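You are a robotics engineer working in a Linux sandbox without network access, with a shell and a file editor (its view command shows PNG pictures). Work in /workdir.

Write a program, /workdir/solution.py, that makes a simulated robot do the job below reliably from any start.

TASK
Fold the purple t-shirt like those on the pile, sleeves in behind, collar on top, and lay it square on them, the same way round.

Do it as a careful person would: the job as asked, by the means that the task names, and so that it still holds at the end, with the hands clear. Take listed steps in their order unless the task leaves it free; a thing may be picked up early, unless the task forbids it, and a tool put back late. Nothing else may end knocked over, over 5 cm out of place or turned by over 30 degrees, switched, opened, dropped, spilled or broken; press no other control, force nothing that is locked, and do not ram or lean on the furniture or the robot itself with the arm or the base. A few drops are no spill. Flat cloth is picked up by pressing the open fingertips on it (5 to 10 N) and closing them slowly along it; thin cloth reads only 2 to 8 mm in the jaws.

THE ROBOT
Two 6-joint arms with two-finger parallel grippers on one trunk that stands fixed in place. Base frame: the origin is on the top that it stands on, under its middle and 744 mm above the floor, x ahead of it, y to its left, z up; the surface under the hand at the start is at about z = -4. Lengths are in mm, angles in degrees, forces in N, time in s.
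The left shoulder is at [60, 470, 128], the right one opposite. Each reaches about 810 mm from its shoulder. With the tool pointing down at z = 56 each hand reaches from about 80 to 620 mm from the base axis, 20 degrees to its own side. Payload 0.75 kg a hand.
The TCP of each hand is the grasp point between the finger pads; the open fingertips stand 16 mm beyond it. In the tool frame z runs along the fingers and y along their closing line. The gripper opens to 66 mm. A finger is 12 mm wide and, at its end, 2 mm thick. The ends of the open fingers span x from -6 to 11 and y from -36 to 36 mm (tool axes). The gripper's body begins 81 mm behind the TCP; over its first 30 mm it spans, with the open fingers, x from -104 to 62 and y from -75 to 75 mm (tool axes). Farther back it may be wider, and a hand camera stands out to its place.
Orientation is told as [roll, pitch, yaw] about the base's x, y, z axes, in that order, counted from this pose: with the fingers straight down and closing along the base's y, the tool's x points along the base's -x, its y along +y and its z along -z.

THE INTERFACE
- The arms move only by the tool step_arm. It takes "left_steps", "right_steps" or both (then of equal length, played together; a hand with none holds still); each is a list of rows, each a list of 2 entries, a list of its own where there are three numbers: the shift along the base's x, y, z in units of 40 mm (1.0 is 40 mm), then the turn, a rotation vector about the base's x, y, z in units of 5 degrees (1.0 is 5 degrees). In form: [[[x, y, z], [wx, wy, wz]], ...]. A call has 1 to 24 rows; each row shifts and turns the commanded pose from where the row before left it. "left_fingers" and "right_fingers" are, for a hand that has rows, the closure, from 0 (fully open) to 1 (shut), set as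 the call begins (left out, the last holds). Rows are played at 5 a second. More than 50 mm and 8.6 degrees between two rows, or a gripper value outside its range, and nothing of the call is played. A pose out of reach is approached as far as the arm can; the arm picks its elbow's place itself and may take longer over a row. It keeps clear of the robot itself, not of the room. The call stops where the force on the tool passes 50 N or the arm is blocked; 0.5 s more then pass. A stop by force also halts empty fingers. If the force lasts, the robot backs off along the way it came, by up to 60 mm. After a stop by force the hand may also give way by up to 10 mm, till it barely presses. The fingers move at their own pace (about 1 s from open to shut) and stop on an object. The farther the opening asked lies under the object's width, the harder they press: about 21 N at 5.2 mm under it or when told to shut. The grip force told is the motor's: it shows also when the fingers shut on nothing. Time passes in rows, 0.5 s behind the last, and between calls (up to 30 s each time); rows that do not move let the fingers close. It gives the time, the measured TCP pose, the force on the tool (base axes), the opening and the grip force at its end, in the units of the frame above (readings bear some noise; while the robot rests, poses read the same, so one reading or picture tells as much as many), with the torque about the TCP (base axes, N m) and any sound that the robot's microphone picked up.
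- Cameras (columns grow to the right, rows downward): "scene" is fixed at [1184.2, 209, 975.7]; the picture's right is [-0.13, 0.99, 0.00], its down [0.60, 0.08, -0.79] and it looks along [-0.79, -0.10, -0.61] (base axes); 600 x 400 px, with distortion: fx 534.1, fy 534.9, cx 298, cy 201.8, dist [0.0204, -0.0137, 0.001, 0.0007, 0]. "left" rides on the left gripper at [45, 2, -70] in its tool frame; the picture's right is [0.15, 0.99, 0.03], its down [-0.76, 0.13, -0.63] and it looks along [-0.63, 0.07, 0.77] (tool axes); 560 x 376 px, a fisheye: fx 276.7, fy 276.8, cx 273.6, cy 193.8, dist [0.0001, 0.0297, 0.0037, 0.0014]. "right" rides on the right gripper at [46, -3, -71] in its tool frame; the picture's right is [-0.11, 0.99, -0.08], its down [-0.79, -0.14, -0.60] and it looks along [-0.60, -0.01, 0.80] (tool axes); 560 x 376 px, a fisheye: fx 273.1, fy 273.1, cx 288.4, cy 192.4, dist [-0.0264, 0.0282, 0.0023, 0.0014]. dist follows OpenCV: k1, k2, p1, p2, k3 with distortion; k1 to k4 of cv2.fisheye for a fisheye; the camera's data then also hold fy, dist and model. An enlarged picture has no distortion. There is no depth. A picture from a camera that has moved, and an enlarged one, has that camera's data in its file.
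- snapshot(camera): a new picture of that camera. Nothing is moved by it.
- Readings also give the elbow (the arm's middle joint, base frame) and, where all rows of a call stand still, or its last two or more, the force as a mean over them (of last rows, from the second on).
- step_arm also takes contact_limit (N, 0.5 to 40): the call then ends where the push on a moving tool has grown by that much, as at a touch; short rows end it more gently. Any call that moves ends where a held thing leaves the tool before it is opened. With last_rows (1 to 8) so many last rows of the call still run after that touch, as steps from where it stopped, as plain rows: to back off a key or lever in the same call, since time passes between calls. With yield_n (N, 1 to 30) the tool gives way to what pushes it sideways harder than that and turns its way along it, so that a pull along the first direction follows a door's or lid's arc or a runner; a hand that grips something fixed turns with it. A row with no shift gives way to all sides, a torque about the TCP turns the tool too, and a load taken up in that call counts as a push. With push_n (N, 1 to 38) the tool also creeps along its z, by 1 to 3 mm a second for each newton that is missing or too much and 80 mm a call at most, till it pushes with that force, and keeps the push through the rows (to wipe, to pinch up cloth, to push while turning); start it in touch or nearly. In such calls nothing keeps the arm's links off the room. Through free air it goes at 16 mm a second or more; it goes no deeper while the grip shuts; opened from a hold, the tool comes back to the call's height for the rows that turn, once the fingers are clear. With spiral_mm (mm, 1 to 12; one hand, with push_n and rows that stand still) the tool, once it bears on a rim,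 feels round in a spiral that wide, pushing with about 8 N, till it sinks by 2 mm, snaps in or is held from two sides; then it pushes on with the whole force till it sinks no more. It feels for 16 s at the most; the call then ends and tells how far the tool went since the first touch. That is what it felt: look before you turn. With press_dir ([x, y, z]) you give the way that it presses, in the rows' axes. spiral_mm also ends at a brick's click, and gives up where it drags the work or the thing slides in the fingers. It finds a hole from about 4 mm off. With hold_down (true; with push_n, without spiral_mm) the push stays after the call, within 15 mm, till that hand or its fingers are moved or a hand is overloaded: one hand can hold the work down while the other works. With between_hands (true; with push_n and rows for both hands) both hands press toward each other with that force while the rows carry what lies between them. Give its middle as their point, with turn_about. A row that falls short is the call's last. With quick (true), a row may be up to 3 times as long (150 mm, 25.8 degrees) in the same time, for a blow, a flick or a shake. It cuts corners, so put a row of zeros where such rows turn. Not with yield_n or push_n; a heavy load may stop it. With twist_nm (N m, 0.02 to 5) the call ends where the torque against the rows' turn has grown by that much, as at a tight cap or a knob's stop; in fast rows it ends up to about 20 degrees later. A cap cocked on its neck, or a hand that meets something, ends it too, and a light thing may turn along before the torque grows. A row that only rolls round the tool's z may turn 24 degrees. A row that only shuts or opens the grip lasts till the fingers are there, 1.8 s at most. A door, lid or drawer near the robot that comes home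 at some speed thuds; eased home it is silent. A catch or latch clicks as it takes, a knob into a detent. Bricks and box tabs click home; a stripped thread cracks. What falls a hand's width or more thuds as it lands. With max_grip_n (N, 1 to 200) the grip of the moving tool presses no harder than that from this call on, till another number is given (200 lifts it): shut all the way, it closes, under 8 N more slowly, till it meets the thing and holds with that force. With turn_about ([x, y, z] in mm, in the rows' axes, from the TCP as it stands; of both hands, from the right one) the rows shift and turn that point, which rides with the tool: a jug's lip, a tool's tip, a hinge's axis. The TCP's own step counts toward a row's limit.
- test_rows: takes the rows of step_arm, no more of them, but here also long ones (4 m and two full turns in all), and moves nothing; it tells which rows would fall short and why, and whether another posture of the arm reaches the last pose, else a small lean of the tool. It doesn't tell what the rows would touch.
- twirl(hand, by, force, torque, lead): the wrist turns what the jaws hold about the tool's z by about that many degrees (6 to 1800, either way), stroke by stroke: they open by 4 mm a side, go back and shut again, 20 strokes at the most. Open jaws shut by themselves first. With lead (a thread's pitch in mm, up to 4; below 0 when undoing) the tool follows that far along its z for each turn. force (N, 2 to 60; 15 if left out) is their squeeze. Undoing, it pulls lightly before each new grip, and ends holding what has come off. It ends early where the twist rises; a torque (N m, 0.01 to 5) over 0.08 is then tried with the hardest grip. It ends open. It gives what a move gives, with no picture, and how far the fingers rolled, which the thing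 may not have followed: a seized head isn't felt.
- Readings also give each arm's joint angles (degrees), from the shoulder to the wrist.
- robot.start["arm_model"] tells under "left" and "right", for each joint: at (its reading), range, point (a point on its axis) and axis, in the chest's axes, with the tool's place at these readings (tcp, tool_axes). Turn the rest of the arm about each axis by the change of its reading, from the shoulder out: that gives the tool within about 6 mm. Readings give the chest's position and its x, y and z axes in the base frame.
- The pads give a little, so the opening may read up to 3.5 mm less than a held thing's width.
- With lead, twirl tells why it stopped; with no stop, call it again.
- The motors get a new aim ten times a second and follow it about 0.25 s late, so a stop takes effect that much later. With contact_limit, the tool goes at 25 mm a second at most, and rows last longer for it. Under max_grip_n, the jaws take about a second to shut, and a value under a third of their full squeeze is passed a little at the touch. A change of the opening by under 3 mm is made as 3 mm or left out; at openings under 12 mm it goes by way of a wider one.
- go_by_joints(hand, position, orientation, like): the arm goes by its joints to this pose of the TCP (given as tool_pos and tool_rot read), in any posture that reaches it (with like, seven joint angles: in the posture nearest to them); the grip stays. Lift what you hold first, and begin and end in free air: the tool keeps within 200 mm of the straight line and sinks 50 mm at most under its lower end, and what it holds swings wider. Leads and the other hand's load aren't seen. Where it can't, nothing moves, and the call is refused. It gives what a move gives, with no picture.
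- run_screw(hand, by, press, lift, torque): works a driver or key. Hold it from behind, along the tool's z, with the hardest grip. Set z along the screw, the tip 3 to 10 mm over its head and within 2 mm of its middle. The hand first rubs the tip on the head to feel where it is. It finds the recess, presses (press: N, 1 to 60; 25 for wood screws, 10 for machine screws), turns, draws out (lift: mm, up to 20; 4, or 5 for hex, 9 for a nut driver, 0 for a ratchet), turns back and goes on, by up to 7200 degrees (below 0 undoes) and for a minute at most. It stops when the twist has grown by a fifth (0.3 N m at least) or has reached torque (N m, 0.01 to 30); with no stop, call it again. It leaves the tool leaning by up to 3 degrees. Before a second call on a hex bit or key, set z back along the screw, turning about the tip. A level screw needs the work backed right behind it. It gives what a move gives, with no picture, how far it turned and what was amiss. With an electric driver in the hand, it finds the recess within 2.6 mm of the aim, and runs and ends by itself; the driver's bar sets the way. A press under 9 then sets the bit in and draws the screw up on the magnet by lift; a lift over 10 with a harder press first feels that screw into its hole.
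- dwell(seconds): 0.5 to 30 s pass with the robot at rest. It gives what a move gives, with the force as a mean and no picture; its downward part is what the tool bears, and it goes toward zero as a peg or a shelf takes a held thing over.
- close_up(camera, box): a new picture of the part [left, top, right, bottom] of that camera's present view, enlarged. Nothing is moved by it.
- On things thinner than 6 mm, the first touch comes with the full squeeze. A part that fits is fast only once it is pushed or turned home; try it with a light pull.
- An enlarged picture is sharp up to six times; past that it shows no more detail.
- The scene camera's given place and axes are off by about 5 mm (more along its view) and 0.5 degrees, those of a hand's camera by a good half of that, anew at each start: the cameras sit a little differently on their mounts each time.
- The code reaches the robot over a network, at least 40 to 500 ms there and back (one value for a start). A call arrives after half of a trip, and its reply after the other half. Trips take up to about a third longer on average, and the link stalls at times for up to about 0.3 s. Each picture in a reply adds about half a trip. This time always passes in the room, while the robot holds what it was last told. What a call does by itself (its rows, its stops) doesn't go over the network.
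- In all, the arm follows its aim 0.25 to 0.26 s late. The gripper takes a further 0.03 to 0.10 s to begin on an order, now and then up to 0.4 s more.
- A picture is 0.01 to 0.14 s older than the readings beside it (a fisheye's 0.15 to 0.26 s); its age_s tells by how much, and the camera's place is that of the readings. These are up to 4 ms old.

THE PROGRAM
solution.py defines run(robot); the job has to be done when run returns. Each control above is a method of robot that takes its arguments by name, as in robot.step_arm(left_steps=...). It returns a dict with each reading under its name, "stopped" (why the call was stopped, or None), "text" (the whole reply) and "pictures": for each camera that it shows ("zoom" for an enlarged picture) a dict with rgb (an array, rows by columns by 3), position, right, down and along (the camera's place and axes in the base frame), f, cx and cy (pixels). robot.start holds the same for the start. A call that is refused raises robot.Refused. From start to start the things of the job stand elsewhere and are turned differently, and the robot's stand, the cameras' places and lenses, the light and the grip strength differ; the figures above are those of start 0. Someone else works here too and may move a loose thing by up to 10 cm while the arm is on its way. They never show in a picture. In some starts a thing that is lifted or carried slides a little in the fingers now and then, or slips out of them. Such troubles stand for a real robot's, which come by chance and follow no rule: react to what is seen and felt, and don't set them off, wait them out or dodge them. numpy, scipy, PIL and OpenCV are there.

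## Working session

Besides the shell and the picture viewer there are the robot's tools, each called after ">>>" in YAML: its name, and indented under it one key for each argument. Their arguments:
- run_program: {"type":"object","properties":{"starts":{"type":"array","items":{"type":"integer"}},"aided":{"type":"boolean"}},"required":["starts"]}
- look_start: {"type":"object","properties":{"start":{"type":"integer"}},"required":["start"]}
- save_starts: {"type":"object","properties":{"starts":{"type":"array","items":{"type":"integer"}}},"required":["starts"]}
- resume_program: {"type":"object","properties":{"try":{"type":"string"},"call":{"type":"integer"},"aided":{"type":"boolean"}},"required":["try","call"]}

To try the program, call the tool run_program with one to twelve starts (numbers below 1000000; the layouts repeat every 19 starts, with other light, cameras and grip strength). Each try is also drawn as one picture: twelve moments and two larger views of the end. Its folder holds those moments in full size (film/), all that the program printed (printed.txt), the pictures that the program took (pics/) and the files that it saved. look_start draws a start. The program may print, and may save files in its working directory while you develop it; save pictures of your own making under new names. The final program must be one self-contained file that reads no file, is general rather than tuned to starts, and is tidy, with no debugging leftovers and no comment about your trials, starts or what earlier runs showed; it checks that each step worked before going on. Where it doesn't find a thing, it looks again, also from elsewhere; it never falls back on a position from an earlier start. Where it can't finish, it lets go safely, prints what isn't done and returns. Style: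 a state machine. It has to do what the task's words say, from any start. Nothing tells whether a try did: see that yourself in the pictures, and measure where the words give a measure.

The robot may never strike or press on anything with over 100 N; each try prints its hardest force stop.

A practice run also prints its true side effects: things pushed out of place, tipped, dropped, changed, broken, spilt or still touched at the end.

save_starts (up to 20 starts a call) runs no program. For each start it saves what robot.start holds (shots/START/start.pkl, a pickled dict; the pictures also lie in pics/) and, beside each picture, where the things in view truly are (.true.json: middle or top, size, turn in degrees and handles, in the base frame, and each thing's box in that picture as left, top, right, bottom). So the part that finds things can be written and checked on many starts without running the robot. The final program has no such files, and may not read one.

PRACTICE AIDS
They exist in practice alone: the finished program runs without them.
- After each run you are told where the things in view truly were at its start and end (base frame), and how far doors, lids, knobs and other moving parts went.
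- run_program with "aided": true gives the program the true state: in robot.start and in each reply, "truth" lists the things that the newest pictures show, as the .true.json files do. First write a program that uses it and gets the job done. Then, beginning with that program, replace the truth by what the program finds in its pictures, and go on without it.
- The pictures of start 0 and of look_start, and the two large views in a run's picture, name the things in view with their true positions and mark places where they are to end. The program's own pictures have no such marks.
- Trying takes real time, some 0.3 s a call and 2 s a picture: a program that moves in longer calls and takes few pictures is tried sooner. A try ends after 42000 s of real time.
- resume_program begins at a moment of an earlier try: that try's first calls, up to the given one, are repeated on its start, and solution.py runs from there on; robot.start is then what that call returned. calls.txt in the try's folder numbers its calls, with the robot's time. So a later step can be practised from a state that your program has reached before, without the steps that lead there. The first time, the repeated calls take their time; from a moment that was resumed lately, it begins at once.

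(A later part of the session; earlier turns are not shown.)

```bash
cd /workdir && cat src/a*.py src/b*.py
```

```text
import collections
import itertools

import cv2
import numpy as np
from scipy import ndimage
from scipy.optimize import minimize
from scipy.spatial import cKDTree
from scipy.spatial.transform import Rotation

HANDS = ("left", "right")
SIDE = {"left": 1.0, "right": -1.0}
UP = np.array([0.0, 0.0, 1.0])
TABLE_Z, PILE_TOP = -4.0, 37.0


class Setback(Exception):
    """A step did not work out; the state machine lets go and looks again."""


class GiveUp(Exception):
    """The job cannot be finished."""


# ---------------------------------------------------------------- geometry

def norm(v):
    return np.linalg.norm(v, axis=-1)


def unit(v):
    v = np.asarray(v, float)
    return v / np.maximum(norm(v), 1e-9)[..., None]


def heading(angle):
    a = np.radians(angle)
    return np.stack([np.cos(a), np.sin(a)], -1)


def bearing(v):
    v = np.asarray(v, float)
    return np.degrees(np.arctan2(v[..., 1], v[..., 0]))


def wrap(angle, period=360.0):
    return (angle + period / 2) % period - period / 2


def left_of(v):
    v = np.asarray(v, float)
    return np.stack([-v[..., 1], v[..., 0]], -1)


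def at_height(xy, z):
    xy = np.asarray(xy, float)[..., :2]
    return np.concatenate([xy, np.broadcast_to(z, xy.shape[:-1])[..., None]], -1)


def rotation(vector):
    return Rotation.from_rotvec(vector, degrees=True).as_matrix()


def turn_between(first, second):
    return Rotation.from_matrix(second @ np.swapaxes(first, -1, -2)).as_rotvec(degrees=True)


class Frame:
    """A place and a direction on the table. For a shirt, the first axis runs toward the collar."""

    def __init__(self, origin, angle):
        self.origin = np.array(origin[:2], float)
        self.angle = float(angle)
        self.along = heading(angle)
        self.across = left_of(self.along)

    def to_table(self, points):
        return self.origin + np.asarray(points, float) @ np.array([self.along, self.across])

    def to_local(self, points):
        return (np.asarray(points, float) - self.origin) @ np.array([self.along, self.across]).T


# -------------------------------------------------------------------- arms
# A pose is [x, y, z, yaw, lean x, lean y]: the point between the fingertips, the hand's turn
# about the vertical, and the way and the angle by which the fingers lean from straight down.

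UPPER_ARM, FOREARM, HAND, FINGERTIP = 306.0, 300.0, 200.0, np.array([2.5, 0.0, 16.0])
FULL_OPENING, FARTHEST, LONGEST_SPAN = 66.0, 800.0, 596.0
ROW_UNITS, ROW_LIMITS = np.array([[40.0], [5.0]]), np.array([49.5, 8.5])
FINGERS_DOWN = np.diag([-1.0, 1.0, -1.0])
POLE_FOOT_RADIUS = 54.0
PLATE = np.array([[-155.0, 365.0, -20.0], [165.0, 575.0, 0.0]])
# Upright cylinders that the hands keep out of: x, |y|, radius, top. The pole, then an arm's foot.
POSTS = np.array([[0, 0, 68, 100], [0, 0, 38, 1000], [60, 470, 120, 100], [60, 470, 80, 160]], float)
# Balls that cover a hand: x, y, z in the tool frame, and radius.
HAND_BALLS = np.array([
    [2, 20, 4, 14], [2, -20, 4, 14], [2, 30, -40, 24], [2, -30, -40, 24], [0, 48, -102, 32],
    [0, -48, -102, 32], [45, 0, -80, 22], [-72, 0, -108, 38], [-10, 0, -150, 45],
    [0, 0, -200, 45]], float)
LEANS = np.vstack([[0.0, 0.0]] + [size * heading(np.arange(0, 360, 360 / count)) for size, count in
                                  ((8, 8), (16, 12), (24, 16), (32, 18), (40, 20), (48, 24),
                                   (56, 24), (64, 24), (74, 24), (86, 24))])


def tool_of(pose):
    """TCP and tool axes for one pose or many."""
    pose = np.asarray(pose, float)
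    axes = (rotation(at_height(-left_of(pose[..., 4:6]), 0.0))
            @ rotation(pose[..., 3:4] * UP) @ FINGERS_DOWN)
    return pose[..., :3] - axes @ FINGERTIP, axes


def clearance(points):
    """Distance from the pole, the arms' feet and their plates, less the margin that they need."""
    points = np.stack([points[..., 0], abs(points[..., 1]), points[..., 2]], -1)
    beside = norm(points[..., None, :2] - POSTS[:, :2]) - POSTS[:, 2]
    above = points[..., 2:] - POSTS[:, 3]
    posts = np.hypot(np.maximum(beside + 30, 0), np.maximum(above + 30, 0)).min(-1) - 30
    return np.minimum(posts, norm(points - np.clip(points, *PLATE)) - 29)


class Arm:
    """One arm's geometry, and the model of how its true pose differs from its readings."""

    # Spreads of six joint offsets, two sags, and the camera's turn and shift on its bracket.
    ERROR_SPREAD = np.array([0.7, 0.7, 1.0, 3.0, 2.0, 3.0, 0.4, 0.4] + [0.3] * 3 + [2.0] * 3)
    # By how many degrees friction holds each joint back, and weight bends the shoulder and the elbow.
    FRICTION, SAG = np.array([0.25, 1.0, 0.55, 0.3, 0.3, 0.3]), np.array([0.8, 0.2])

    def __init__(self, name, start):
        self.name = name
        self.shoulder = np.add(start["arm_model"][name]["point"][1], start["chest position"])
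        self.errors = np.zeros(len(self.ERROR_SPREAD))
        self.lead = np.zeros(6)
        self.take_over(start)

    def read_tool(self, reading):
        turned = Rotation.from_euler("xyz", reading[self.name + "_tool_rot"], degrees=True)
        return np.array(reading[self.name + "_tool_pos"], float), turned.as_matrix() @ FINGERS_DOWN

    def true_pose(self, reading):
        tcp, axes = self.displaced(*self.read_tool(reading), self.errors[:8])
        lean = unit(axes[:2, 2]) * np.degrees(np.arccos(np.clip(-axes[2, 2], -1, 1)))
        yaw = bearing((rotation(at_height(left_of(lean), 0.0)) @ axes)[:2, 1]) - 90
        rough = bearing(tcp - HAND * axes[:, 2] - self.shoulder) - reading[self.name + "_joint angles"][-1]
        return np.r_[tcp + axes @ FINGERTIP, rough + wrap(yaw - rough), lean]

    def take_over(self, reading):
        """Go on from where the arm is read to be."""
        self.commanded = self.read_tool(reading)
        self.pose = self.true_pose(reading)

    def take_back(self, rows, reading):
        """Forget rows that were not played."""
        for shift, turn in rows[::-1] * ROW_UNITS:
            self.commanded = self.commanded[0] - shift, rotation(-turn) @ self.commanded[1]
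        self.pose = self.true_pose(reading)

    def elbow_and_wrist(self, tcp, axes):
        wrist = tcp - HAND * axes[..., 2]
        span = wrist - self.shoulder
        length = norm(span)
        cosine = (length ** 2 + UPPER_ARM ** 2 - FOREARM ** 2) / (2 * length * UPPER_ARM)
        rise = np.arcsin(span[..., 2] / length) + np.arccos(np.clip(cosine, -1, 1))
        upper = at_height(unit(span[..., :2]) * np.cos(rise)[..., None], np.sin(rise))
        return self.shoulder + UPPER_ARM * upper, wrist

    def error_basis(self, tcp, axes, point):
        """Turn (degrees) and shift (mm) at a point of the hand for a unit of each error."""
        elbow, wrist = self.elbow_and_wrist(tcp, axes)
        hinge = unit(np.cross(UP, wrist - self.shoulder))
        forearm = unit(wrist - elbow)
        load = (wrist + tcp) / 2
        joints = [(UP, self.shoulder), (hinge, self.shoulder), (hinge, elbow), (forearm, wrist),
                  (unit(np.cross(forearm, axes[:, 2])), wrist), (axes[:, 2], wrist),
                  (hinge * norm((load - self.shoulder)[:2]) / 500, self.shoulder),
                  (hinge * norm((load - elbow)[:2]) / 300, elbow)]
        turns = [axis for axis, _ in joints] + list(axes.T) + [np.zeros(3)] * 3
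        shifts = [np.radians(np.cross(axis, point - pivot)) for axis, pivot in joints]
        return np.array(turns).T, np.array(shifts + [np.zeros(3)] * 3 + list(axes.T)).T

    def displaced(self, tcp, axes, offsets):
        """The tool after six joint offsets and two sags."""
        turns, shifts = self.error_basis(tcp, axes, tcp)
        return tcp + shifts[:, :8] @ offsets, rotation(turns[:, :8] @ offsets) @ axes

    def step_to(self, pose, lead):
        """The shift and the turn of the command that bring the true tool to this pose."""
        (old_tcp, old_axes), (tcp, axes) = tool_of(self.pose), tool_of(pose)
        if lead:
            joints = np.vstack(self.error_basis(tcp, axes, tcp))[:, :6]
            moved = np.linalg.pinv(joints) @ np.r_[turn_between(old_axes, axes), tcp - old_tcp]
            self.lead = (self.lead + 2 * moved).clip(-self.FRICTION, self.FRICTION)
        old_tcp, old_axes = self.commanded
        tcp, axes = self.displaced(tcp, axes, np.r_[self.lead, -self.SAG] - self.errors[:8])
        # An arm that is stretched straight may snap through to the wrong side of its elbow.
        span = tcp - HAND * axes[:, 2] - self.shoulder
        tcp = tcp - unit(span) * max(0.0, norm(span) - LONGEST_SPAN - 4)
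        self.pose, self.commanded = pose, (tcp, axes)
        return np.array([tcp - old_tcp, turn_between(old_axes, axes)])

    def balls(self, poses):
        """Middles and radii of balls that cover the hand and the forearm."""
        tcp, axes = tool_of(poses)
        elbow, wrist = self.elbow_and_wrist(tcp, axes)
        hand = tcp[:, None] + np.einsum("nij,bj->nbi", axes, HAND_BALLS[:, :3])
        forearm = wrist[:, None] + np.linspace(0.17, 1, 6)[:, None] * (elbow - wrist)[:, None]
        return np.concatenate([hand, forearm], 1), np.r_[HAND_BALLS[:, 3], [38.0] * 6]

    def strain(self, poses):
        """How far poses pass the joints' limits or come too near the pole, the feet or the table."""
        tcp, axes = tool_of(poses)
        elbow, wrist = self.elbow_and_wrist(tcp, axes)
        span, forearm, fingers = wrist - self.shoulder, unit(wrist - elbow), axes[..., 2]
        bend = np.degrees(np.arccos(np.clip((forearm * fingers).sum(-1), -1, 1)))
        hinge = unit(np.cross(forearm, fingers))
        twist = np.degrees(np.arccos(np.clip((hinge * unit(np.cross(UP, span))).sum(-1), -1, 1)))
        roll = np.degrees(np.arctan2(-(hinge * axes[..., 0]).sum(-1), (hinge * axes[..., 1]).sum(-1)))
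        rough = poses[:, 3] - bearing(span)
        roll = rough + wrap(roll - rough)
        middles, radii = self.balls(poses)
        excess = [norm(span) - LONGEST_SPAN, 175 - norm(span), 35 - norm(span[:, :2]), bend - 118, 14 - bend,
                  52 + self.shoulder[2] - elbow[:, 2], twist - 95, abs(roll) - 166, (radii - clearance(middles))[:, :14].max(-1),
                  (radii + 12 - middles[..., 2])[:, 4:].max(-1)]
        return np.maximum(excess, 0).sum(0)


class Hands:
    """Plans and plays the motions of both arms, in true coordinates."""

    def __init__(self, robot):
        self.robot = robot
        self.reading = robot.start
        self.arms = {hand: Arm(hand, robot.start) for hand in HANDS}
        self.pile = None

    def pose(self, hand):
        return self.arms[hand].pose.copy()

    def tip(self, hand):
        return self.arms[hand].true_pose(self.reading)[:3]

    def force(self, hand):
        return np.array(self.reading[hand + "_wrist_force"], float)

    def gap(self, hand):
        return self.reading[hand + "_finger_gap"]

    def strain(self, hand, poses):
        """The arm's strain, and how far the hand would reach into the pile."""
        strain = self.arms[hand].strain(poses)
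        if self.pile:
            middles, radii = self.arms[hand].balls(poses)
            apart = np.hypot((self.pile.beyond(middles[..., :2]) - 20).clip(0),
                             (middles[..., 2] - PILE_TOP).clip(0))
            strain += (radii + 4 - apart)[:, 4:].max(-1).clip(0)
        return strain

    def crowding(self, left_poses, right_poses):
        """By how much each left pose comes too near each right one."""
        left, radii = self.arms["left"].balls(left_poses)
        right, _ = self.arms["right"].balls(right_poses)
        apart = norm(left[:, None, :, None] - right[None, :, None]) - radii[:, None] - radii
        return np.maximum(18 - apart.min((2, 3)), 0)

    def choose(self, options, last=None):
        """The cheapest poses that go together, from {hand: (poses, costs)}; and their cost.

        With the poses that come before them, the middle of the way from there counts too.
        """
        def on_the_way(hand, poses):
            return [poses, (poses + last[hand]) / 2] if last else [poses]

        short = {}
        for hand in HANDS:
            poses, costs = options.get(hand, (self.pose(hand)[None], np.zeros(1)))
            if hand in options:
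                costs = costs + 30 * sum(self.strain(hand, each) for each in on_the_way(hand, poses))
            order = np.argsort(costs)[:130]
            short[hand] = poses[order], costs[order]
        for count in (1, 30, 130):
            (left, left_cost), (right, right_cost) = ((p[:count], c[:count]) for p, c in short.values())
            crowding = sum(map(self.crowding, on_the_way("left", left), on_the_way("right", right)))
            if not crowding.min():
                break
        crossing = (left[:, 5:] - right[:, 5]).clip(0)
        total = left_cost[:, None] + right_cost + 30 * crowding + 0.5 * crossing
        i, j = np.unravel_index(total.argmin(), total.shape)
        chosen = {"left": left[i], "right": right[j]}
        return {hand: chosen[hand] for hand in options}, total[i, j]

    def trouble(self, poses):
        """Zero if the arms can take these poses together."""
        both = [poses.get(hand, self.pose(hand))[None] for hand in HANDS]
        return self.crowding(*both)[0, 0] + sum(
            self.strain(hand, pose[None])[0] for hand, pose in poses.items())

    def within_reach(self, stop):
        """The stop, shifted as a whole toward an arm for which it is too far."""
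        for hand in list(stop):
            span = stop[hand][:3] - self.arms[hand].shoulder
            back = unit(span[:2]) * max(0, norm(span) - FARTHEST)
            stop = {each: pose - np.r_[back, 0, 0, 0, 0] for each, pose in stop.items()}
        return stop

    def route(self, stops, start=None):
        """Poses for stops given as {hand: pose}, leaning otherwise only where needed; and their cost."""
        last = {hand: self.pose(hand) for hand in HANDS}
        last.update(start or {})
        route, total = [], 0.0
        for stop in stops:
            options = {}
            for hand, place in stop.items():
                leans = np.vstack([LEANS, last[hand][4:], place[4:]])
                poses = np.hstack([np.tile(place[:4], (len(leans), 1)), leans])
                options[hand] = poses, norm(leans - place[4:]) + 0.7 * norm(leans - last[hand][4:])
            poses, cost = self.choose(options, last)
            route.append(poses)
            last.update(poses)
            total += cost
        return route, total / len(stops)

    def move(self, route, pace=45.0, opening=None, rest=0, lead=True, **options):
        """Go through poses at `pace` mm a row (one value, or one a leg), then stand for `rest` rows."""
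        hands, quick = list(route[0]), bool(np.max(pace) > 48)
        arms, rows = [self.arms[hand] for hand in hands], []
        for poses, stride in zip(route, np.broadcast_to(pace, len(route))):
            starts, ends = np.array([arm.pose for arm in arms]), np.array([poses[hand] for hand in hands])
            count = max(1, *norm((ends - starts)[:, :3]) / stride, *norm((ends - starts)[:, 3:]) / (18 if quick else 7.5))
            for between in np.linspace(starts, ends, int(np.ceil(count)) + 1)[1:]:
                row = np.array([arm.step_to(pose, lead) for arm, pose in zip(arms, between)])
                parts = 1 + int((norm(row) / ROW_LIMITS).max() / (3 if quick else 1))
                rows += [row / ROW_UNITS / parts] * parts
        rows = np.array(rows + [0 * rows[0]] * rest)
        if opening is not None:
            options.update({hand + "_fingers": 1 - opening / FULL_OPENING for hand in hands})
        if quick:
            options["quick"] = True
        for first in range(0, len(rows), 24):
            steps = {hand + "_steps": rows[first:first + 24, i].tolist() for i, hand in enumerate(hands)}
            try:
                self.reading = self.robot.step_arm(**steps, **options)
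            except self.robot.Refused as refusal:
                self.abandon(hands, rows[first:], [], refusal)
            stopped = self.reading["stopped"]
            short = [hand for hand in hands if stopped or hand + " hand out of reach" in self.reading["text"]]
            if short:
                self.abandon(hands, rows[first + 24:], short, stopped or "a pose was out of reach")

    def abandon(self, hands, rows, halted, reason):
        for i, hand in enumerate(hands):
            if hand in halted:
                self.arms[hand].take_over(self.reading)
            else:
                self.arms[hand].take_back(rows[:, i], self.reading)
        raise Setback(reason)

    def go(self, stops, **options):
        self.move(self.route(stops)[0], **options)

    def shift(self, shifts, **options):
        self.move([{hand: self.pose(hand) + np.r_[by, 0, 0, 0] for hand, by in shifts.items()}],
                  lead=False, **options)
```

```bash
cd /workdir && cat src/c*.py src/d*.py
```

```text
# ----------------------------------------------------------------- cameras

def sample(image, pixels):
    """The image's values at these pixels; NaN outside it."""
    shape = pixels.shape[:-1]
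    pixels = pixels.astype(np.float32).reshape(shape[0], -1, 2)
    values = cv2.remap(image, pixels, None, cv2.INTER_LINEAR, borderValue=(np.nan,) * 4)
    return values.reshape(shape + image.shape[2:])


class View:
    """A fixed camera's picture, with its colours as fractions of the table's white."""

    def __init__(self, picture):
        self.picture = picture
        self.position = np.array(picture["position"], float)
        self.axes = np.array([picture[key] for key in ("right", "down", "along")], float).T
        image = cv2.GaussianBlur(np.asarray(picture["rgb"], np.float32), (0, 0), 0.7)
        table = at_height(np.stack(np.mgrid[-100:380:12, -650:650:12], -1), 0.0)
        seen = sample(image, self.project(table)).reshape(-1, 3)
        seen = seen[np.isfinite(seen[:, 0])]
        grey = seen.min(1)
        self.colours = image / np.median(seen[grey >= 0.8 * np.percentile(grey, 92)], 0)

    def camera(self, nudge=0.0):
        return self.position, self.axes

    def radius(self, angle):
        """How far from the picture's middle, in focal lengths, a ray at this angle lands."""
        k1, k2, _, _, k3 = self.picture["dist"]
        return np.tan(angle) * np.polyval([k3, k2, k1, 1.0], np.tan(angle) ** 2)

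    def project(self, points, nudge=0.0):
        position, axes = self.camera(nudge)
        local = (points - position) @ axes
        off_axis = np.maximum(norm(local[..., :2]), 1e-9)
        scale = self.radius(np.arctan2(off_axis, local[..., 2])) / off_axis
        lens = self.picture
        return local[..., :2] * scale[..., None] * [lens["f"], lens["fy"]] + [lens["cx"], lens["cy"]]


class HandView(View):
    """A picture from the fisheye camera on a hand."""

    def __init__(self, picture, arm, reading):
        self.arm = arm
        self.basis = np.vstack(arm.error_basis(*arm.read_tool(reading), np.array(picture["position"])))
        super().__init__(picture)

    def camera(self, nudge=0.0):
        change = self.basis @ self.arm.errors + nudge
        return self.position + change[3:], rotation(change[:3]) @ self.axes

    def radius(self, angle):
        return angle * np.polyval([*self.picture["dist"][::-1], 1.0], angle ** 2)


def own_edges():
    """Points and outward normals along the rims of the robot's foot plates and of its pole."""
    edges = [np.r_[POLE_FOOT_RADIUS * way, way] for way in heading(np.arange(0, 360, 8))]
    (back, inner, _), (front, outer, _) = PLATE
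    for side in SIDE.values():
        edges += [(x, side * y, 0, side * way) for x in np.arange(back + 10, front - 5, 10)
                  for y, way in ((inner, -1), (outer, 1))]
        edges += [(front, side * y, 1, 0) for y in np.arange(inner + 10, outer - 5, 8)]
    edges = np.array(edges, float)
    return at_height(edges[:, :2], 0.0), at_height(edges[:, 2:], 0.0)


def match_edges(view, brightness, reach):
    """Rim points that show within `reach` pixels, their normals in the picture and their offsets."""
    points, normals = own_edges()
    pixels = view.project(points)
    across = left_of(unit(view.project(points + np.cross(normals, UP)) - pixels))
    across *= np.sign(((view.project(points + normals) - pixels) * across).sum(1))[:, None]
    offsets = np.arange(-reach - 2, reach + 2.1, 0.5)
    profile = sample(brightness, pixels[:, None] + offsets[:, None] * across[:, None])
    rise = (profile[:, 8:] - profile[:, :-8] + profile[:, 6:-2] - profile[:, 2:-6]) / 2
    rise = np.nan_to_num(np.where(profile[:, 8:] > 0.5, rise, 0))
    offsets = offsets[4:-4]
    best = (rise * (1 - 0.3 * (offsets / reach) ** 2)).argmax(1)
    facing = (unit((view.camera()[0] - points)[:, :2]) * normals[:, :2]).sum(1) > 0.1
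    found = ((rise.max(1) > 0.2) & (abs(offsets[best]) < reach)
             & (facing | (norm(points) > 2 * POLE_FOOT_RADIUS)))
    return points[found], across[found], offsets[best][found]


def calibrate(arm, views):
    """Fit the arm's errors so that the robot's own plates and pole show where they are."""
    images = [view.colours.min(2) for view in views]
    fingers = ndimage.binary_dilation(np.max(images, 0) < 0.55, iterations=3)
    images = [np.where(fingers, np.float32("nan"), image) for image in images]
    for reach in (26, 22, 18, 14, 10, 8, 6, 4, 3, 3):
        slopes, misses = [], []
        for view, image in zip(views, images):
            points, across, offsets = match_edges(view, image, reach)
            pixels = view.project(points)
            moves = [((view.project(points, nudge) - pixels) * across).sum(1) for nudge in 0.1 * np.eye(6)]
            slopes.append(np.transpose(moves) / 0.1 @ view.basis)
            misses.append(offsets)
        slopes, misses = np.vstack(slopes), np.concatenate(misses)
        step = np.zeros_like(arm.errors)
        for _ in range(4):
            weights = 0.25 / (1 + (4 * (misses - slopes @ step) / reach) ** 2) * (3 / reach) ** 2
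            step = np.linalg.solve((slopes.T * weights) @ slopes + np.diag(Arm.ERROR_SPREAD ** -2),
                                   slopes.T @ (weights * misses) - arm.errors / Arm.ERROR_SPREAD ** 2)
        arm.errors = arm.errors + step
    return int((abs(misses - slopes @ step) < 1).sum())


# ---------------------------------------------------- the table from above

CELL = 2.0
GRID = np.stack(np.mgrid[-160:680:CELL, -600:600:CELL], -1)


def cells(points):
    return ((np.asarray(points, float) - GRID[0, 0]) / CELL)[..., ::-1]


def value_at(image, points):
    return ndimage.map_coordinates(image, np.moveaxis(cells(points)[..., ::-1], -1, 0),
                                   order=1, mode="nearest")


def disc(radius):
    return cv2.getStructuringElement(cv2.MORPH_ELLIPSE, (2 * int(radius / CELL) + 1,) * 2)


def morph(mask, operation, radius):
    return cv2.morphologyEx(mask.astype(np.uint8), operation, disc(radius)) > 0


def largest(mask):
    labels, count = ndimage.label(mask)
    return labels == 1 + np.bincount(labels.ravel())[1:].argmax() if count else mask


def area(mask):
    return mask.sum() * CELL ** 2


def depth_inside(mask):
    """Distance from the mask's rim: positive inside, negative outside."""
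    inside, outside = (cv2.distanceTransform(m.astype(np.uint8), cv2.DIST_L2, 5) for m in (mask, ~mask))
    return np.where(mask, inside - 0.5, 0.5 - outside) * CELL


def outline(mask):
    """The mask's rim as evenly spaced points, anticlockwise."""
    contours, _ = cv2.findContours(mask.astype(np.uint8), cv2.RETR_EXTERNAL, cv2.CHAIN_APPROX_NONE)
    rim = max(contours, key=len)[:, 0, ::-1] * CELL + GRID[0, 0]
    return resample(ndimage.gaussian_filter1d(rim, 1.5, axis=0, mode="wrap"), 4.0)


def resample(polygon, spacing):
    closed = np.vstack([polygon, polygon[:1]])
    way = np.r_[0, np.cumsum(norm(np.diff(closed, axis=0)))]
    return np.stack([np.interp(np.arange(0, way[-1], spacing), way, c) for c in closed.T], -1)


def is_purple(colours):
    red, green, blue = np.moveaxis(colours, -1, 0)
    return ((red + blue) / 2 - green > 0.02 + 0.13 * green) & (np.minimum(red, blue) > 1.06 * green)


def is_coloured(colours):
    return colours.max(-1) > 1.3 * colours.min(-1) + 0.04


def purple_patches(colours):
    purple = morph(morph(is_purple(colours), cv2.MORPH_OPEN, 4), cv2.MORPH_CLOSE, 4)
    return ndimage.binary_fill_holes(purple)


def slide_of(view, mask, about, radius, height, reach, expected=(0.0, 0.0)):
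    """By how much the shirt's mask has to be shifted to lie, about this place, where a view shows it."""
    colours = np.nan_to_num(sample(view.colours, view.project(at_height(GRID + expected, height))))
    evidence = np.where(purple_patches(colours), 1.0, -1.0 * (colours.min(-1) > 0.45))[::2, ::2]
    weights = np.exp(-(norm(GRID[::2, ::2] - about) / radius) ** 2)
    near = weights > 0.08
    offsets = np.stack(np.mgrid[-reach:reach + 1:CELL, -reach:reach + 1:CELL], -1).reshape(-1, 2)
    inside = value_at((depth_inside(mask) / 4).clip(-1, 1), GRID[::2, ::2][near] - offsets[:, None])
    agreement = inside @ (evidence * weights)[near] / weights.sum()
    return expected + offsets[(agreement - (norm(offsets) / reach / 5) ** 2).argmax()]


class Overhead:
    """Pictures laid together on a level plane: each place from the nearest camera that sees it."""

    def __init__(self, views, height):
        points = at_height(GRID, height)
        self.colours = np.zeros(points.shape, np.float32)
        self.seen = np.zeros(points.shape[:2], bool)
        self.bare = np.zeros(points.shape[:2], bool)
        nearest = np.full(points.shape[:2], np.inf)
        for view in views:
            colours = np.nan_to_num(sample(view.colours, view.project(points)))
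            plain = ~is_coloured(colours) & ~is_purple(colours)
            dark = morph(plain & (colours.max(-1) < 0.5), cv2.MORPH_OPEN, 8)
            free = ~morph(dark, cv2.MORPH_DILATE, 10)
            distance = np.where(free, norm(GRID - view.camera()[0][:2]), 1e6)
            better = distance < nearest - 20
            self.colours[better], nearest[better] = colours[better], distance[better]
            self.seen |= free
            self.bare |= free & ~morph(purple_patches(colours), cv2.MORPH_DILATE, 10)

    def shirt(self):
        return ndimage.binary_fill_holes(largest(purple_patches(self.colours) & ~self.bare))

    def print_area(self, shirt):
        return area(morph(shirt & ~is_purple(self.colours) & (self.colours.max(-1) > 0.6), cv2.MORPH_OPEN, 4))

    def emblem(self, shirt):
        """The yellow middle of the print on the shirt's front, or None if it does not show."""
        red, green, blue = np.moveaxis(self.colours, -1, 0)
        yellow = (green > 1.2 * blue + 0.03) & (green > 0.72 * red) & (red > 0.45)
        yellow = largest(yellow & morph(shirt, cv2.MORPH_CLOSE, 40))
        return GRID[yellow].mean(0) if area(yellow) > 60 else None

    def pile(self, edge):
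        """The uppermost garment that is not purple."""
        on_table = (edge.to_local(GRID)[..., 0] < 5) & (GRID[..., 0] > -90) & self.seen
        garments = largest(morph(is_coloured(self.colours) & ~is_purple(self.colours) & on_table,
                                 cv2.MORPH_OPEN, 8))
        if not garments.any():
            return garments
        tints = self.colours - self.colours.mean(-1, keepdims=True)
        tint = np.median(tints[garments], 0)
        alike = (tints @ tint > 0.45 * tint @ tint) & (unit(tints) @ unit(tint) > 0.8)
        return ndimage.binary_fill_holes(largest(morph(alike & on_table, cv2.MORPH_OPEN, 6)))

    def front_edge(self):
        """A frame on the table's far edge, pointing off the table."""
        grey = np.where(self.seen, self.colours.min(-1), np.nan).astype(np.float32)
        ahead = np.arange(320.0, 640.0, CELL)
        local = np.stack(np.meshgrid(ahead, np.arange(-400.0, 400.0, 10.0), indexing="ij"), -1)
        best, edge = 0.06, Frame([ahead[-1], 0], 0)
        for angle in np.arange(-15, 15.1, 0.5):
            profile = sample(grey, cells(Frame([0, 0], angle).to_table(local)))
            drop = np.nan_to_num(profile[:-4] - profile[4:]).clip(0, 0.3).mean(1)
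            if drop.max() > best:
                best, edge = drop.max(), Frame(heading(angle) * ahead[drop.argmax() + 2], angle)
        return edge


# --------------------------------------------------------------- the shirt
# Places on the shirt are [from the hem toward the collar, to the left of its middle line].

HALF_PATTERN = np.array([[0, 150], [243, 152], [245, 195], [328, 239], [392, 135], [427, 50]], float)
PATTERN = resample(np.vstack([HALF_PATTERN * [1, -1], [415, 0], HALF_PATTERN[::-1]]), 4.0)
LANDMARKS = np.array([[305.0, 0.0], HALF_PATTERN[1], HALF_PATTERN[1] * [1, -1]])  # print, armpits
FLAT_AREA = cv2.contourArea(PATTERN.astype(np.float32))


def outward_normals(rim):
    return -left_of(unit(np.roll(rim, -2, 0) - np.roll(rim, 2, 0)))


def turning(rim):
    """By how many degrees a rim turns left about each of its points."""
    return wrap(bearing(np.roll(rim, -5, 0) - rim) - bearing(rim - np.roll(rim, 5, 0)))


class Shirt:
    """The T-shirt's pattern, laid and bent so that it explains as much of an outline as it can."""

    KNOTS = np.stack(np.mgrid[0:421:140, -210:211:140], -1).reshape(-1, 2)

    def __init__(self, mask, emblem, edge, angles=range(0, 360, 15), pattern=PATTERN):
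        self.mask, self.emblem, self.pattern = mask, emblem, pattern
        rim = outline(mask)
        on_table = edge.to_local(rim)[:, 0] < 5
        self.rim, self.normals = rim[on_table], outward_normals(rim)[on_table]
        self.notches = rim[on_table & (turning(rim) < -40)]
        fits = [self.bend_pattern(frame) for frame in self.likely_frames(angles)]
        self.score, self.frame, self.bends = max(fits, key=lambda fit: fit[0])

    def likely_frames(self, angles):
        """For each direction, where the unbent pattern fits best."""
        step = 4.0
        plane = np.stack(np.mgrid[-300:740:step, -520:520:step], -1)
        distance, nearest = cKDTree(self.pattern).query(plane)
        normals = outward_normals(self.pattern)[nearest]
        outside = np.where(((plane - self.pattern[nearest]) * normals).sum(-1) > 0, distance, 0)
        closeness, overhang = np.exp(-(distance / 16) ** 2), np.clip(outside - 12, 0, 60) / 25
        middles = np.stack(np.mgrid[100:331:10, -110:111:10], -1).reshape(-1, 1, 2)
        middle = GRID[self.mask].mean(0)
        for angle in angles:
            frame = Frame(middle, angle)
            index = ((frame.to_local(self.rim[::3]) + middles - plane[0, 0]) / step).round().astype(int)
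            i, j = np.moveaxis(index.clip(0, len(plane) - 1), -1, 0)
            alike = (normals[i, j] * frame.to_local(middle + self.normals[::3])).sum(-1).clip(0) ** 6
            score = 12 * (closeness[i, j] * alike - overhang[i, j]).sum(1)
            score += self.landmark_score(frame.to_table(LANDMARKS - middles))
            yield Frame(frame.to_table(-middles[score.argmax(), 0]), angle)

    def landmark_score(self, landmarks):
        score = 0.0
        if len(self.notches):
            misses = cKDTree(self.notches).query(landmarks[..., 1:, :])[0]
            score += 140 * np.exp(-(misses / 22) ** 2).sum(-1)
        if self.emblem is not None:
            score -= 3 * norm(landmarks[..., 0, :] - self.emblem).clip(0, 150)
        return score

    def basis(self, places):
        places = np.asarray(places, float)
        bumps = 9 * np.exp(-(norm(places[..., None, :] - self.KNOTS) / 140) ** 2)
        return np.concatenate([bumps, 0.05 * (places - [220, 0]), 25 + 0 * places[..., :1]], -1)

    def bend_pattern(self, frame):
        basis = self.basis(self.pattern)
        bends = np.zeros((basis.shape[1], 2))
        for reach in (24, 20, 16, 14, 12, 10, 8, 8):
            laid = frame.to_table(self.pattern) + basis @ bends
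            tree = cKDTree(np.hstack([laid, 2 * reach * outward_normals(laid)]))
            distance, nearest = tree.query(np.hstack([self.rim, 2 * reach * self.normals]))
            weights = np.exp(-0.5 * (distance / reach) ** 2)
            slopes = (basis[nearest][..., None] * self.normals[:, None]).reshape(len(nearest), -1)
            misses = ((self.rim - frame.to_table(self.pattern[nearest])) * self.normals).sum(1)
            bends = np.linalg.solve((slopes.T * weights) @ slopes + 60 * np.eye(slopes.shape[1]),
                                    slopes.T @ (weights * misses)).reshape(-1, 2)
        polygon = laid.astype(np.float32)
        outside = np.array([-cv2.pointPolygonTest(polygon, tuple(point), True) for point in self.rim])
        score = 4 * (weights.sum() - np.clip(outside - 8, 0, 60).sum() / 25) - 4 * (bends ** 2).sum()
        score += self.landmark_score(frame.to_table(LANDMARKS) + self.basis(LANDMARKS) @ bends)
        return score, frame, bends

    def place(self, places):
        """Where places of the pattern lie on the table."""
        return self.frame.to_table(places) + self.basis(places) @ self.bends

    def shows(self, place, radius):
        """The share of the pattern's rim about this place that lies on the outline."""
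        laid = self.place(self.pattern[norm(self.pattern - place) < radius])
        return (cKDTree(self.rim).query(laid)[0] < 9).mean()


class Oblong:
    """The rectangle that a folded garment's outline keeps to; its frame is at its middle."""

    def __init__(self, mask, toward=None):
        self.rim = outline(mask)
        normals = outward_normals(self.rim)
        angle = np.degrees(np.angle(np.exp(4j * np.radians(bearing(normals))).sum())) / 4
        if toward is None:
            toward = bearing(np.linalg.eigh(np.cov(GRID[mask].T))[1][:, 1])
        frame = Frame(GRID[mask].mean(0), toward + wrap(angle - toward, 90))
        local, facing = frame.to_local(self.rim), frame.to_local(frame.origin + normals)
        low, high = (np.array([np.median(local[way * facing[:, axis] > 0.7, axis]) for axis in (0, 1)])
                     for way in (-1, 1))
        self.frame = Frame(frame.to_table((low + high) / 2), frame.angle)
        self.size = high - low

    def extents(self, frame):
        """How far the outline reaches from a frame's origin: backward and right, then forward and left."""
        local = frame.to_local(self.rim)
        return np.array([-local.min(0), local.max(0)])

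    def bulges(self):
        return self.extents(self.frame) - self.size / 2

    def beyond(self, points):
        """How far points lie outside it."""
        return (abs(self.frame.to_local(points)) - self.size / 2).max(-1)


def collar_strength(overhead, oblong):
    """How clearly a collar's dark arc shows at the end toward which the oblong points."""
    shade = np.log(overhead.colours.sum(-1) + 0.05)
    turns = np.radians(np.arange(-55, 56, 5))
    best = 0.0
    for radius, aside in itertools.product((45, 55, 70), (-10, -5, 0, 5, 10)):
        arc = np.stack([radius * (1 - np.cos(turns)), radius * np.sin(turns) + aside], -1)
        depths = np.stack([oblong.size[0] / 2 - np.arange(32, 96, 2), np.zeros(32)], -1)
        profile = value_at(shade, oblong.frame.to_table(depths[:, None] + arc)).mean(1)
        best = max(best, (np.minimum(profile[:-10], profile[10:]) - profile[5:-5]).max())
    return best


def neck_of(mask, frame, reach=45):
    """How far to the left of the frame's axis the neck's notch shows in the outline, and how unlike one it is."""
    across, ahead = np.arange(-reach - 72, reach + 73, 3.0), np.arange(0.0, 300.0)
    inside = value_at(depth_inside(mask), frame.to_table(np.stack(np.meshgrid(ahead, across), -1))) > 0
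    profiles = np.lib.stride_tricks.sliding_window_view((inside * ahead).max(1), 49)
    offsets = np.linspace(-72, 72, 49)
    misses = (profiles - np.interp(abs(offsets), [0, 25, 48, 72], [0, 3, 13, 3])).T
    trend = np.vander(offsets, 2)
    misses = (misses - trend @ np.linalg.lstsq(trend, misses, rcond=None)[0]).std(0)
    return across[24 + misses.argmin()], misses.min()
```

```bash
cd /workdir && cat src/e*.py
```

```text
# ---------------------------------------------------------- handling cloth

PINCH_OPENING, RELEASE_OPENING, PINCH_FORCE, GRIPS = 43.0, 30.0, 9.0, (17.0, 14.0)
HOVER, TAUT = 110.0, 3.5


class Worker(Hands):
    """Looking, pinching, stretching and letting go."""

    def __init__(self, robot):
        super().__init__(robot)
        self.twist = {}

    def view(self, hand):
        picture = self.robot.snapshot(camera=hand)["pictures"][hand]
        return HandView(picture, self.arms[hand], self.reading)

    def scene(self):
        return View(self.robot.snapshot(camera="scene")["pictures"]["scene"])

    def outward(self, hand, x, y, z, turn, lean):
        """A pose given for the left hand, mirrored for the right; turn counts from the arm's line."""
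        place = np.array([x, SIDE[hand] * y])
        way = unit(place - self.arms[hand].shoulder[:2])
        return np.r_[place, z, bearing(way) + SIDE[hand] * turn, lean * way]

    def go_outward(self, *pose, **options):
        self.move([{hand: self.outward(hand, *pose) for hand in HANDS}], pace=90, **options)

    def stand_by(self, **options):
        self.go_outward(280, 240, 300, -40, 0, **options)

    def calibrate(self):
        views = {hand: [] for hand in HANDS}
        for pose in ((300, 240, 300, -26, 0), (200, 190, 170, -32, 0), (250, 140, 150, -70, 10),
                     (330, 230, 300, -108, 0), (300, 190, 480, -155, 38), (185, 265, 590, -156, 58)):
            self.go_outward(*pose, opening=FULL_OPENING)
            for hand in HANDS:
                views[hand].append(self.view(hand))
        for hand in HANDS:
            calibrate(self.arms[hand], views[hand])
        return [views[hand][index] for index in (-1, -2) for hand in HANDS]

    def rise(self):
        if min(self.pose(hand)[2] for hand in HANDS) < 350:
            self.go_outward(280, 250, 300, -80, 0, opening=FULL_OPENING)

    def survey(self, places):
        """Pictures from both hands at each of these places, high above the table."""
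        self.rise()
        views = []
        for place in places:
            self.go_outward(*place, 505, -160, 53, opening=FULL_OPENING, rest=1)
            views += [self.view(hand) for hand in HANDS]
        return views[::-1]

    def view_over(self, hand, place):
        """A near picture, from right above a place."""
        self.rise()
        yaw = bearing(place - self.arms[hand].shoulder[:2]) - 156 * SIDE[hand]
        self.move([{hand: np.r_[place - 40 * heading(yaw), 375, yaw, -50 * heading(yaw)]}], pace=90, rest=1)
        return self.view(hand)

    def pinch_options(self, hand, spot, closing, turn=0.0, slack=0.02, scoop=0.0, flips=(-180, 0, 180)):
        """Poses that pinch at a spot along about this bearing and leave the wrist room for `turn`.

        With `scoop`, the fingers point that many degrees along the bearing, to get under an edge.
        """
        outward = bearing(spot[:2] - self.arms[hand].shoulder[:2])
        yaw = outward - turn / 2 + wrap(closing - 90 - outward + turn / 2, 180)
        flip, off, lean = np.array(list(itertools.product(flips, range(-80, 81, 10), range(-56, 57, 4))), float).T
        yaws = yaw + flip + off
        poses = np.column_stack([np.tile(np.r_[spot, TABLE_Z][:3], (len(yaws), 1)), yaws,
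                                 heading(yaws) * lean[:, None] + scoop * heading(closing + off)])
        costs = abs(lean) + slack * off ** 2 + 0.1 * abs(flip)
        costs += 3 * np.maximum(abs(yaws + turn - outward) - 140, 0)
        return poses, costs + 30 * self.strain(hand, poses + np.r_[0, 0, 60, 0, 0, 0])

    def plan_pinch(self, spots, closings, later, scoop=0.0):
        """Poses for two pinches, each hand that way round in which the stops `later(poses)` go best."""
        plans = []
        for flips in itertools.product((-180, 0, 180), repeat=2):
            options = {hand: self.pinch_options(hand, spots[hand], closings[hand], 0.0, 0.2, scoop, [flip])
                       for hand, flip in zip(HANDS, flips)}
            if not any(flips) or max(costs.min() for _, costs in options.values()) < 250:
                poses, cost = self.choose(options)
                stops = later(poses)
                stops.append({hand: stop + [0, 0, HOVER, 0, 0, 0] for hand, stop in stops[-1].items()})
                route, effort = self.route(stops, poses)
                plans.append((cost + 1.5 * effort + 20 * max(map(self.trouble, route)), poses))
        return min(plans, key=lambda plan: plan[0])

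    def press(self, hands, force):
        for _ in range(7):
            lacking = {hand: np.clip((force - self.force(hand)[2]) / 2, -4, 4) for hand in hands}
            if max(lacking.values()) < 1 and min(lacking.values()) > -3:
                return
            self.shift({hand: -UP * (lack + 0.5) for hand, lack in lacking.items()})

    def pinch(self, poses, mask, height, opening=PINCH_OPENING, creep=(0.0, 0.0)):
        """Press the open fingers on the cloth and shut them, while the hands creep on to their poses.

        From just above, each hand first corrects its aim by the shirt's outline. Gives the corrected poses.
        """
        def at(rise, apart=0.0):
            return {hand: pose + [-creep[0], SIDE[hand] * apart - creep[1], rise, 0, 0, 0]
                    for hand, pose in poses.items()}

        self.stand_by(opening=opening)
        apart = 70.0 * (len(poses) - 1)
        way_out, _ = self.route([at(HOVER), at(HOVER + 30, apart / 2), at(HOVER + 80, apart)], poses)
        self.move(way_out[::-1], pace=80, rest=1)
        poses = {hand: pose + np.r_[slide_of(self.view(hand), mask, pose[:2], 65, height, 26), 0, 0, 0, 0]
                 for hand, pose in poses.items()}
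        self.move([at(75), at(45)], pace=35)
        self.move([{hand: pose + np.r_[(pose[:2] - self.tip(hand)[:2]).clip(-7, 7), 0, 0, 0, 0]
                    for hand, pose in at(5).items()}], pace=11, lead=False)
        self.press(poses, PINCH_FORCE)
        self.shift(dict.fromkeys(poses, np.r_[creep, 0]), pace=6, opening=0.0, max_grip_n=GRIPS[0],
                   rest=4 * any(creep))
        if any(self.reading[hand + "_grasp_force"] < 10 or self.gap(hand) > 15 for hand in poses):
            self.shift(dict.fromkeys(poses, 2 * UP), opening=0.0, max_grip_n=GRIPS[1], rest=4)
        self.check_hold(poses)
        return poses

    def holds(self, hand):
        return 1.0 <= self.gap(hand) < 24.0

    def check_hold(self, hands):
        for hand in hands:
            if not self.holds(hand):
                raise Setback(f"the {hand} hand holds no cloth")

    def tension(self):
        """The pull between the hands, from the force across each arm, where friction is least."""
        way = unit((self.tip("left") - self.tip("right"))[:2])
        pull = share = 0.0
        for hand in HANDS:
            across = left_of(unit((self.tip(hand) - self.arms[hand].shoulder)[:2]))
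            pull -= SIDE[hand] * (self.force(hand)[:2] @ across) * (way @ across)
            share += (way @ across) ** 2
        return pull / share

    def pair(self, middle, height, angle, width, lean=(0, 0)):
        """A stop for the hands that hold the cloth; the angle is that from the right to the left."""
        return {hand: np.r_[middle + SIDE[hand] * heading(angle) * width / 2, height, angle + twist, lean]
                for hand, twist in self.twist.items()}

    def note_hold(self, hands, angle):
        self.twist = {hand: self.pose(hand)[3] - angle for hand in hands}

    def lift_pair(self, middle, height, angle):
        """Raise what both hands hold and turn it to this angle; gives the hands' distance."""
        left, right = (self.pose(hand)[:2] for hand in HANDS)
        width, first = norm(left - right), angle + wrap(bearing(left - right) - angle)
        self.note_hold(HANDS, first)
        start = (left + right) / 2
        self.go([self.pair(start + (middle - start) * min(1, 1.5 * part), 100 + (height - 100) * part,
                           first + (angle - first) * part, width - 10) for part in np.linspace(0, 1, 5)],
                pace=[25, 45, 45, 45, 45])
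        self.check_hold(HANDS)
        return width - 10

    def stretch(self, middle, height, angle, width, widest):
        """Part the hands till the cloth between them is taut; gives their distance then."""
        slack, step = 2.5, 24
        while width < widest:
            width = min(width + step, widest)
            self.go([self.pair(middle, height, angle, width)])
            pull = self.tension()
            if pull > slack + TAUT:
                break
            slack, step = min(slack + 0.3, pull), 12 if pull > slack + TAUT / 2 else 24
        self.check_hold(HANDS)
        return norm(self.tip("left") - self.tip("right"))

    def trail_out(self, hand):
        """Let the shirt hang from one hand, draw it out across the table's middle, and let go."""
        here, side = self.pose(hand), SIDE[hand]
        first, last = (-170, 20) if side * self.pile.frame.origin[1] > 0 else (-20, 250)
        self.go([{hand: np.r_[here[:2], max(here[2], 200), here[3], 0, 0]}], pace=25)
        self.go([{hand: self.outward(hand, 250, y, z, 0, 0)} for y, z in
                 ((np.clip(side * here[1], -150, 250), 480), (first, 480), (first, 330), (last, 20))], pace=40)
        self.let_go([hand])

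    def let_go(self, hands, opening=RELEASE_OPENING):
        """Open, lifting a leaning hand's lower finger clear, and draw back along the fingers."""
        pressing = [hand for hand in hands if self.pose(hand)[2] < TABLE_Z + 10]
        if pressing:
            self.shift(dict.fromkeys(pressing, 16 * UP))
        axes = {hand: tool_of(self.pose(hand))[1] for hand in hands}
        self.shift({hand: UP * opening / 2 * abs(axes[hand][2, 1]) for hand in hands}, opening=opening)
        back = {hand: self.pose(hand) + np.r_[-45 * axes[hand][:, 2] + 8 * UP, 0, 0, 0] for hand in hands}
        self.go([back, {hand: pose + [0, 25 * SIDE[hand], 80 * (pose[2] < 300), 0, 0, 0]
                        for hand, pose in back.items()}], pace=[20, 45])

    def retire(self):
        """Leave the hands open and clear of everything."""
        try:
            if any(self.gap(hand) < RELEASE_OPENING or self.pose(hand)[2] < HOVER for hand in HANDS):
                self.let_go(HANDS)
            self.go_outward(300, 330, 300, -20, 0, opening=FULL_OPENING)
        except Setback as setback:
            print(f"The hands could not be drawn back fully: {setback}")
```

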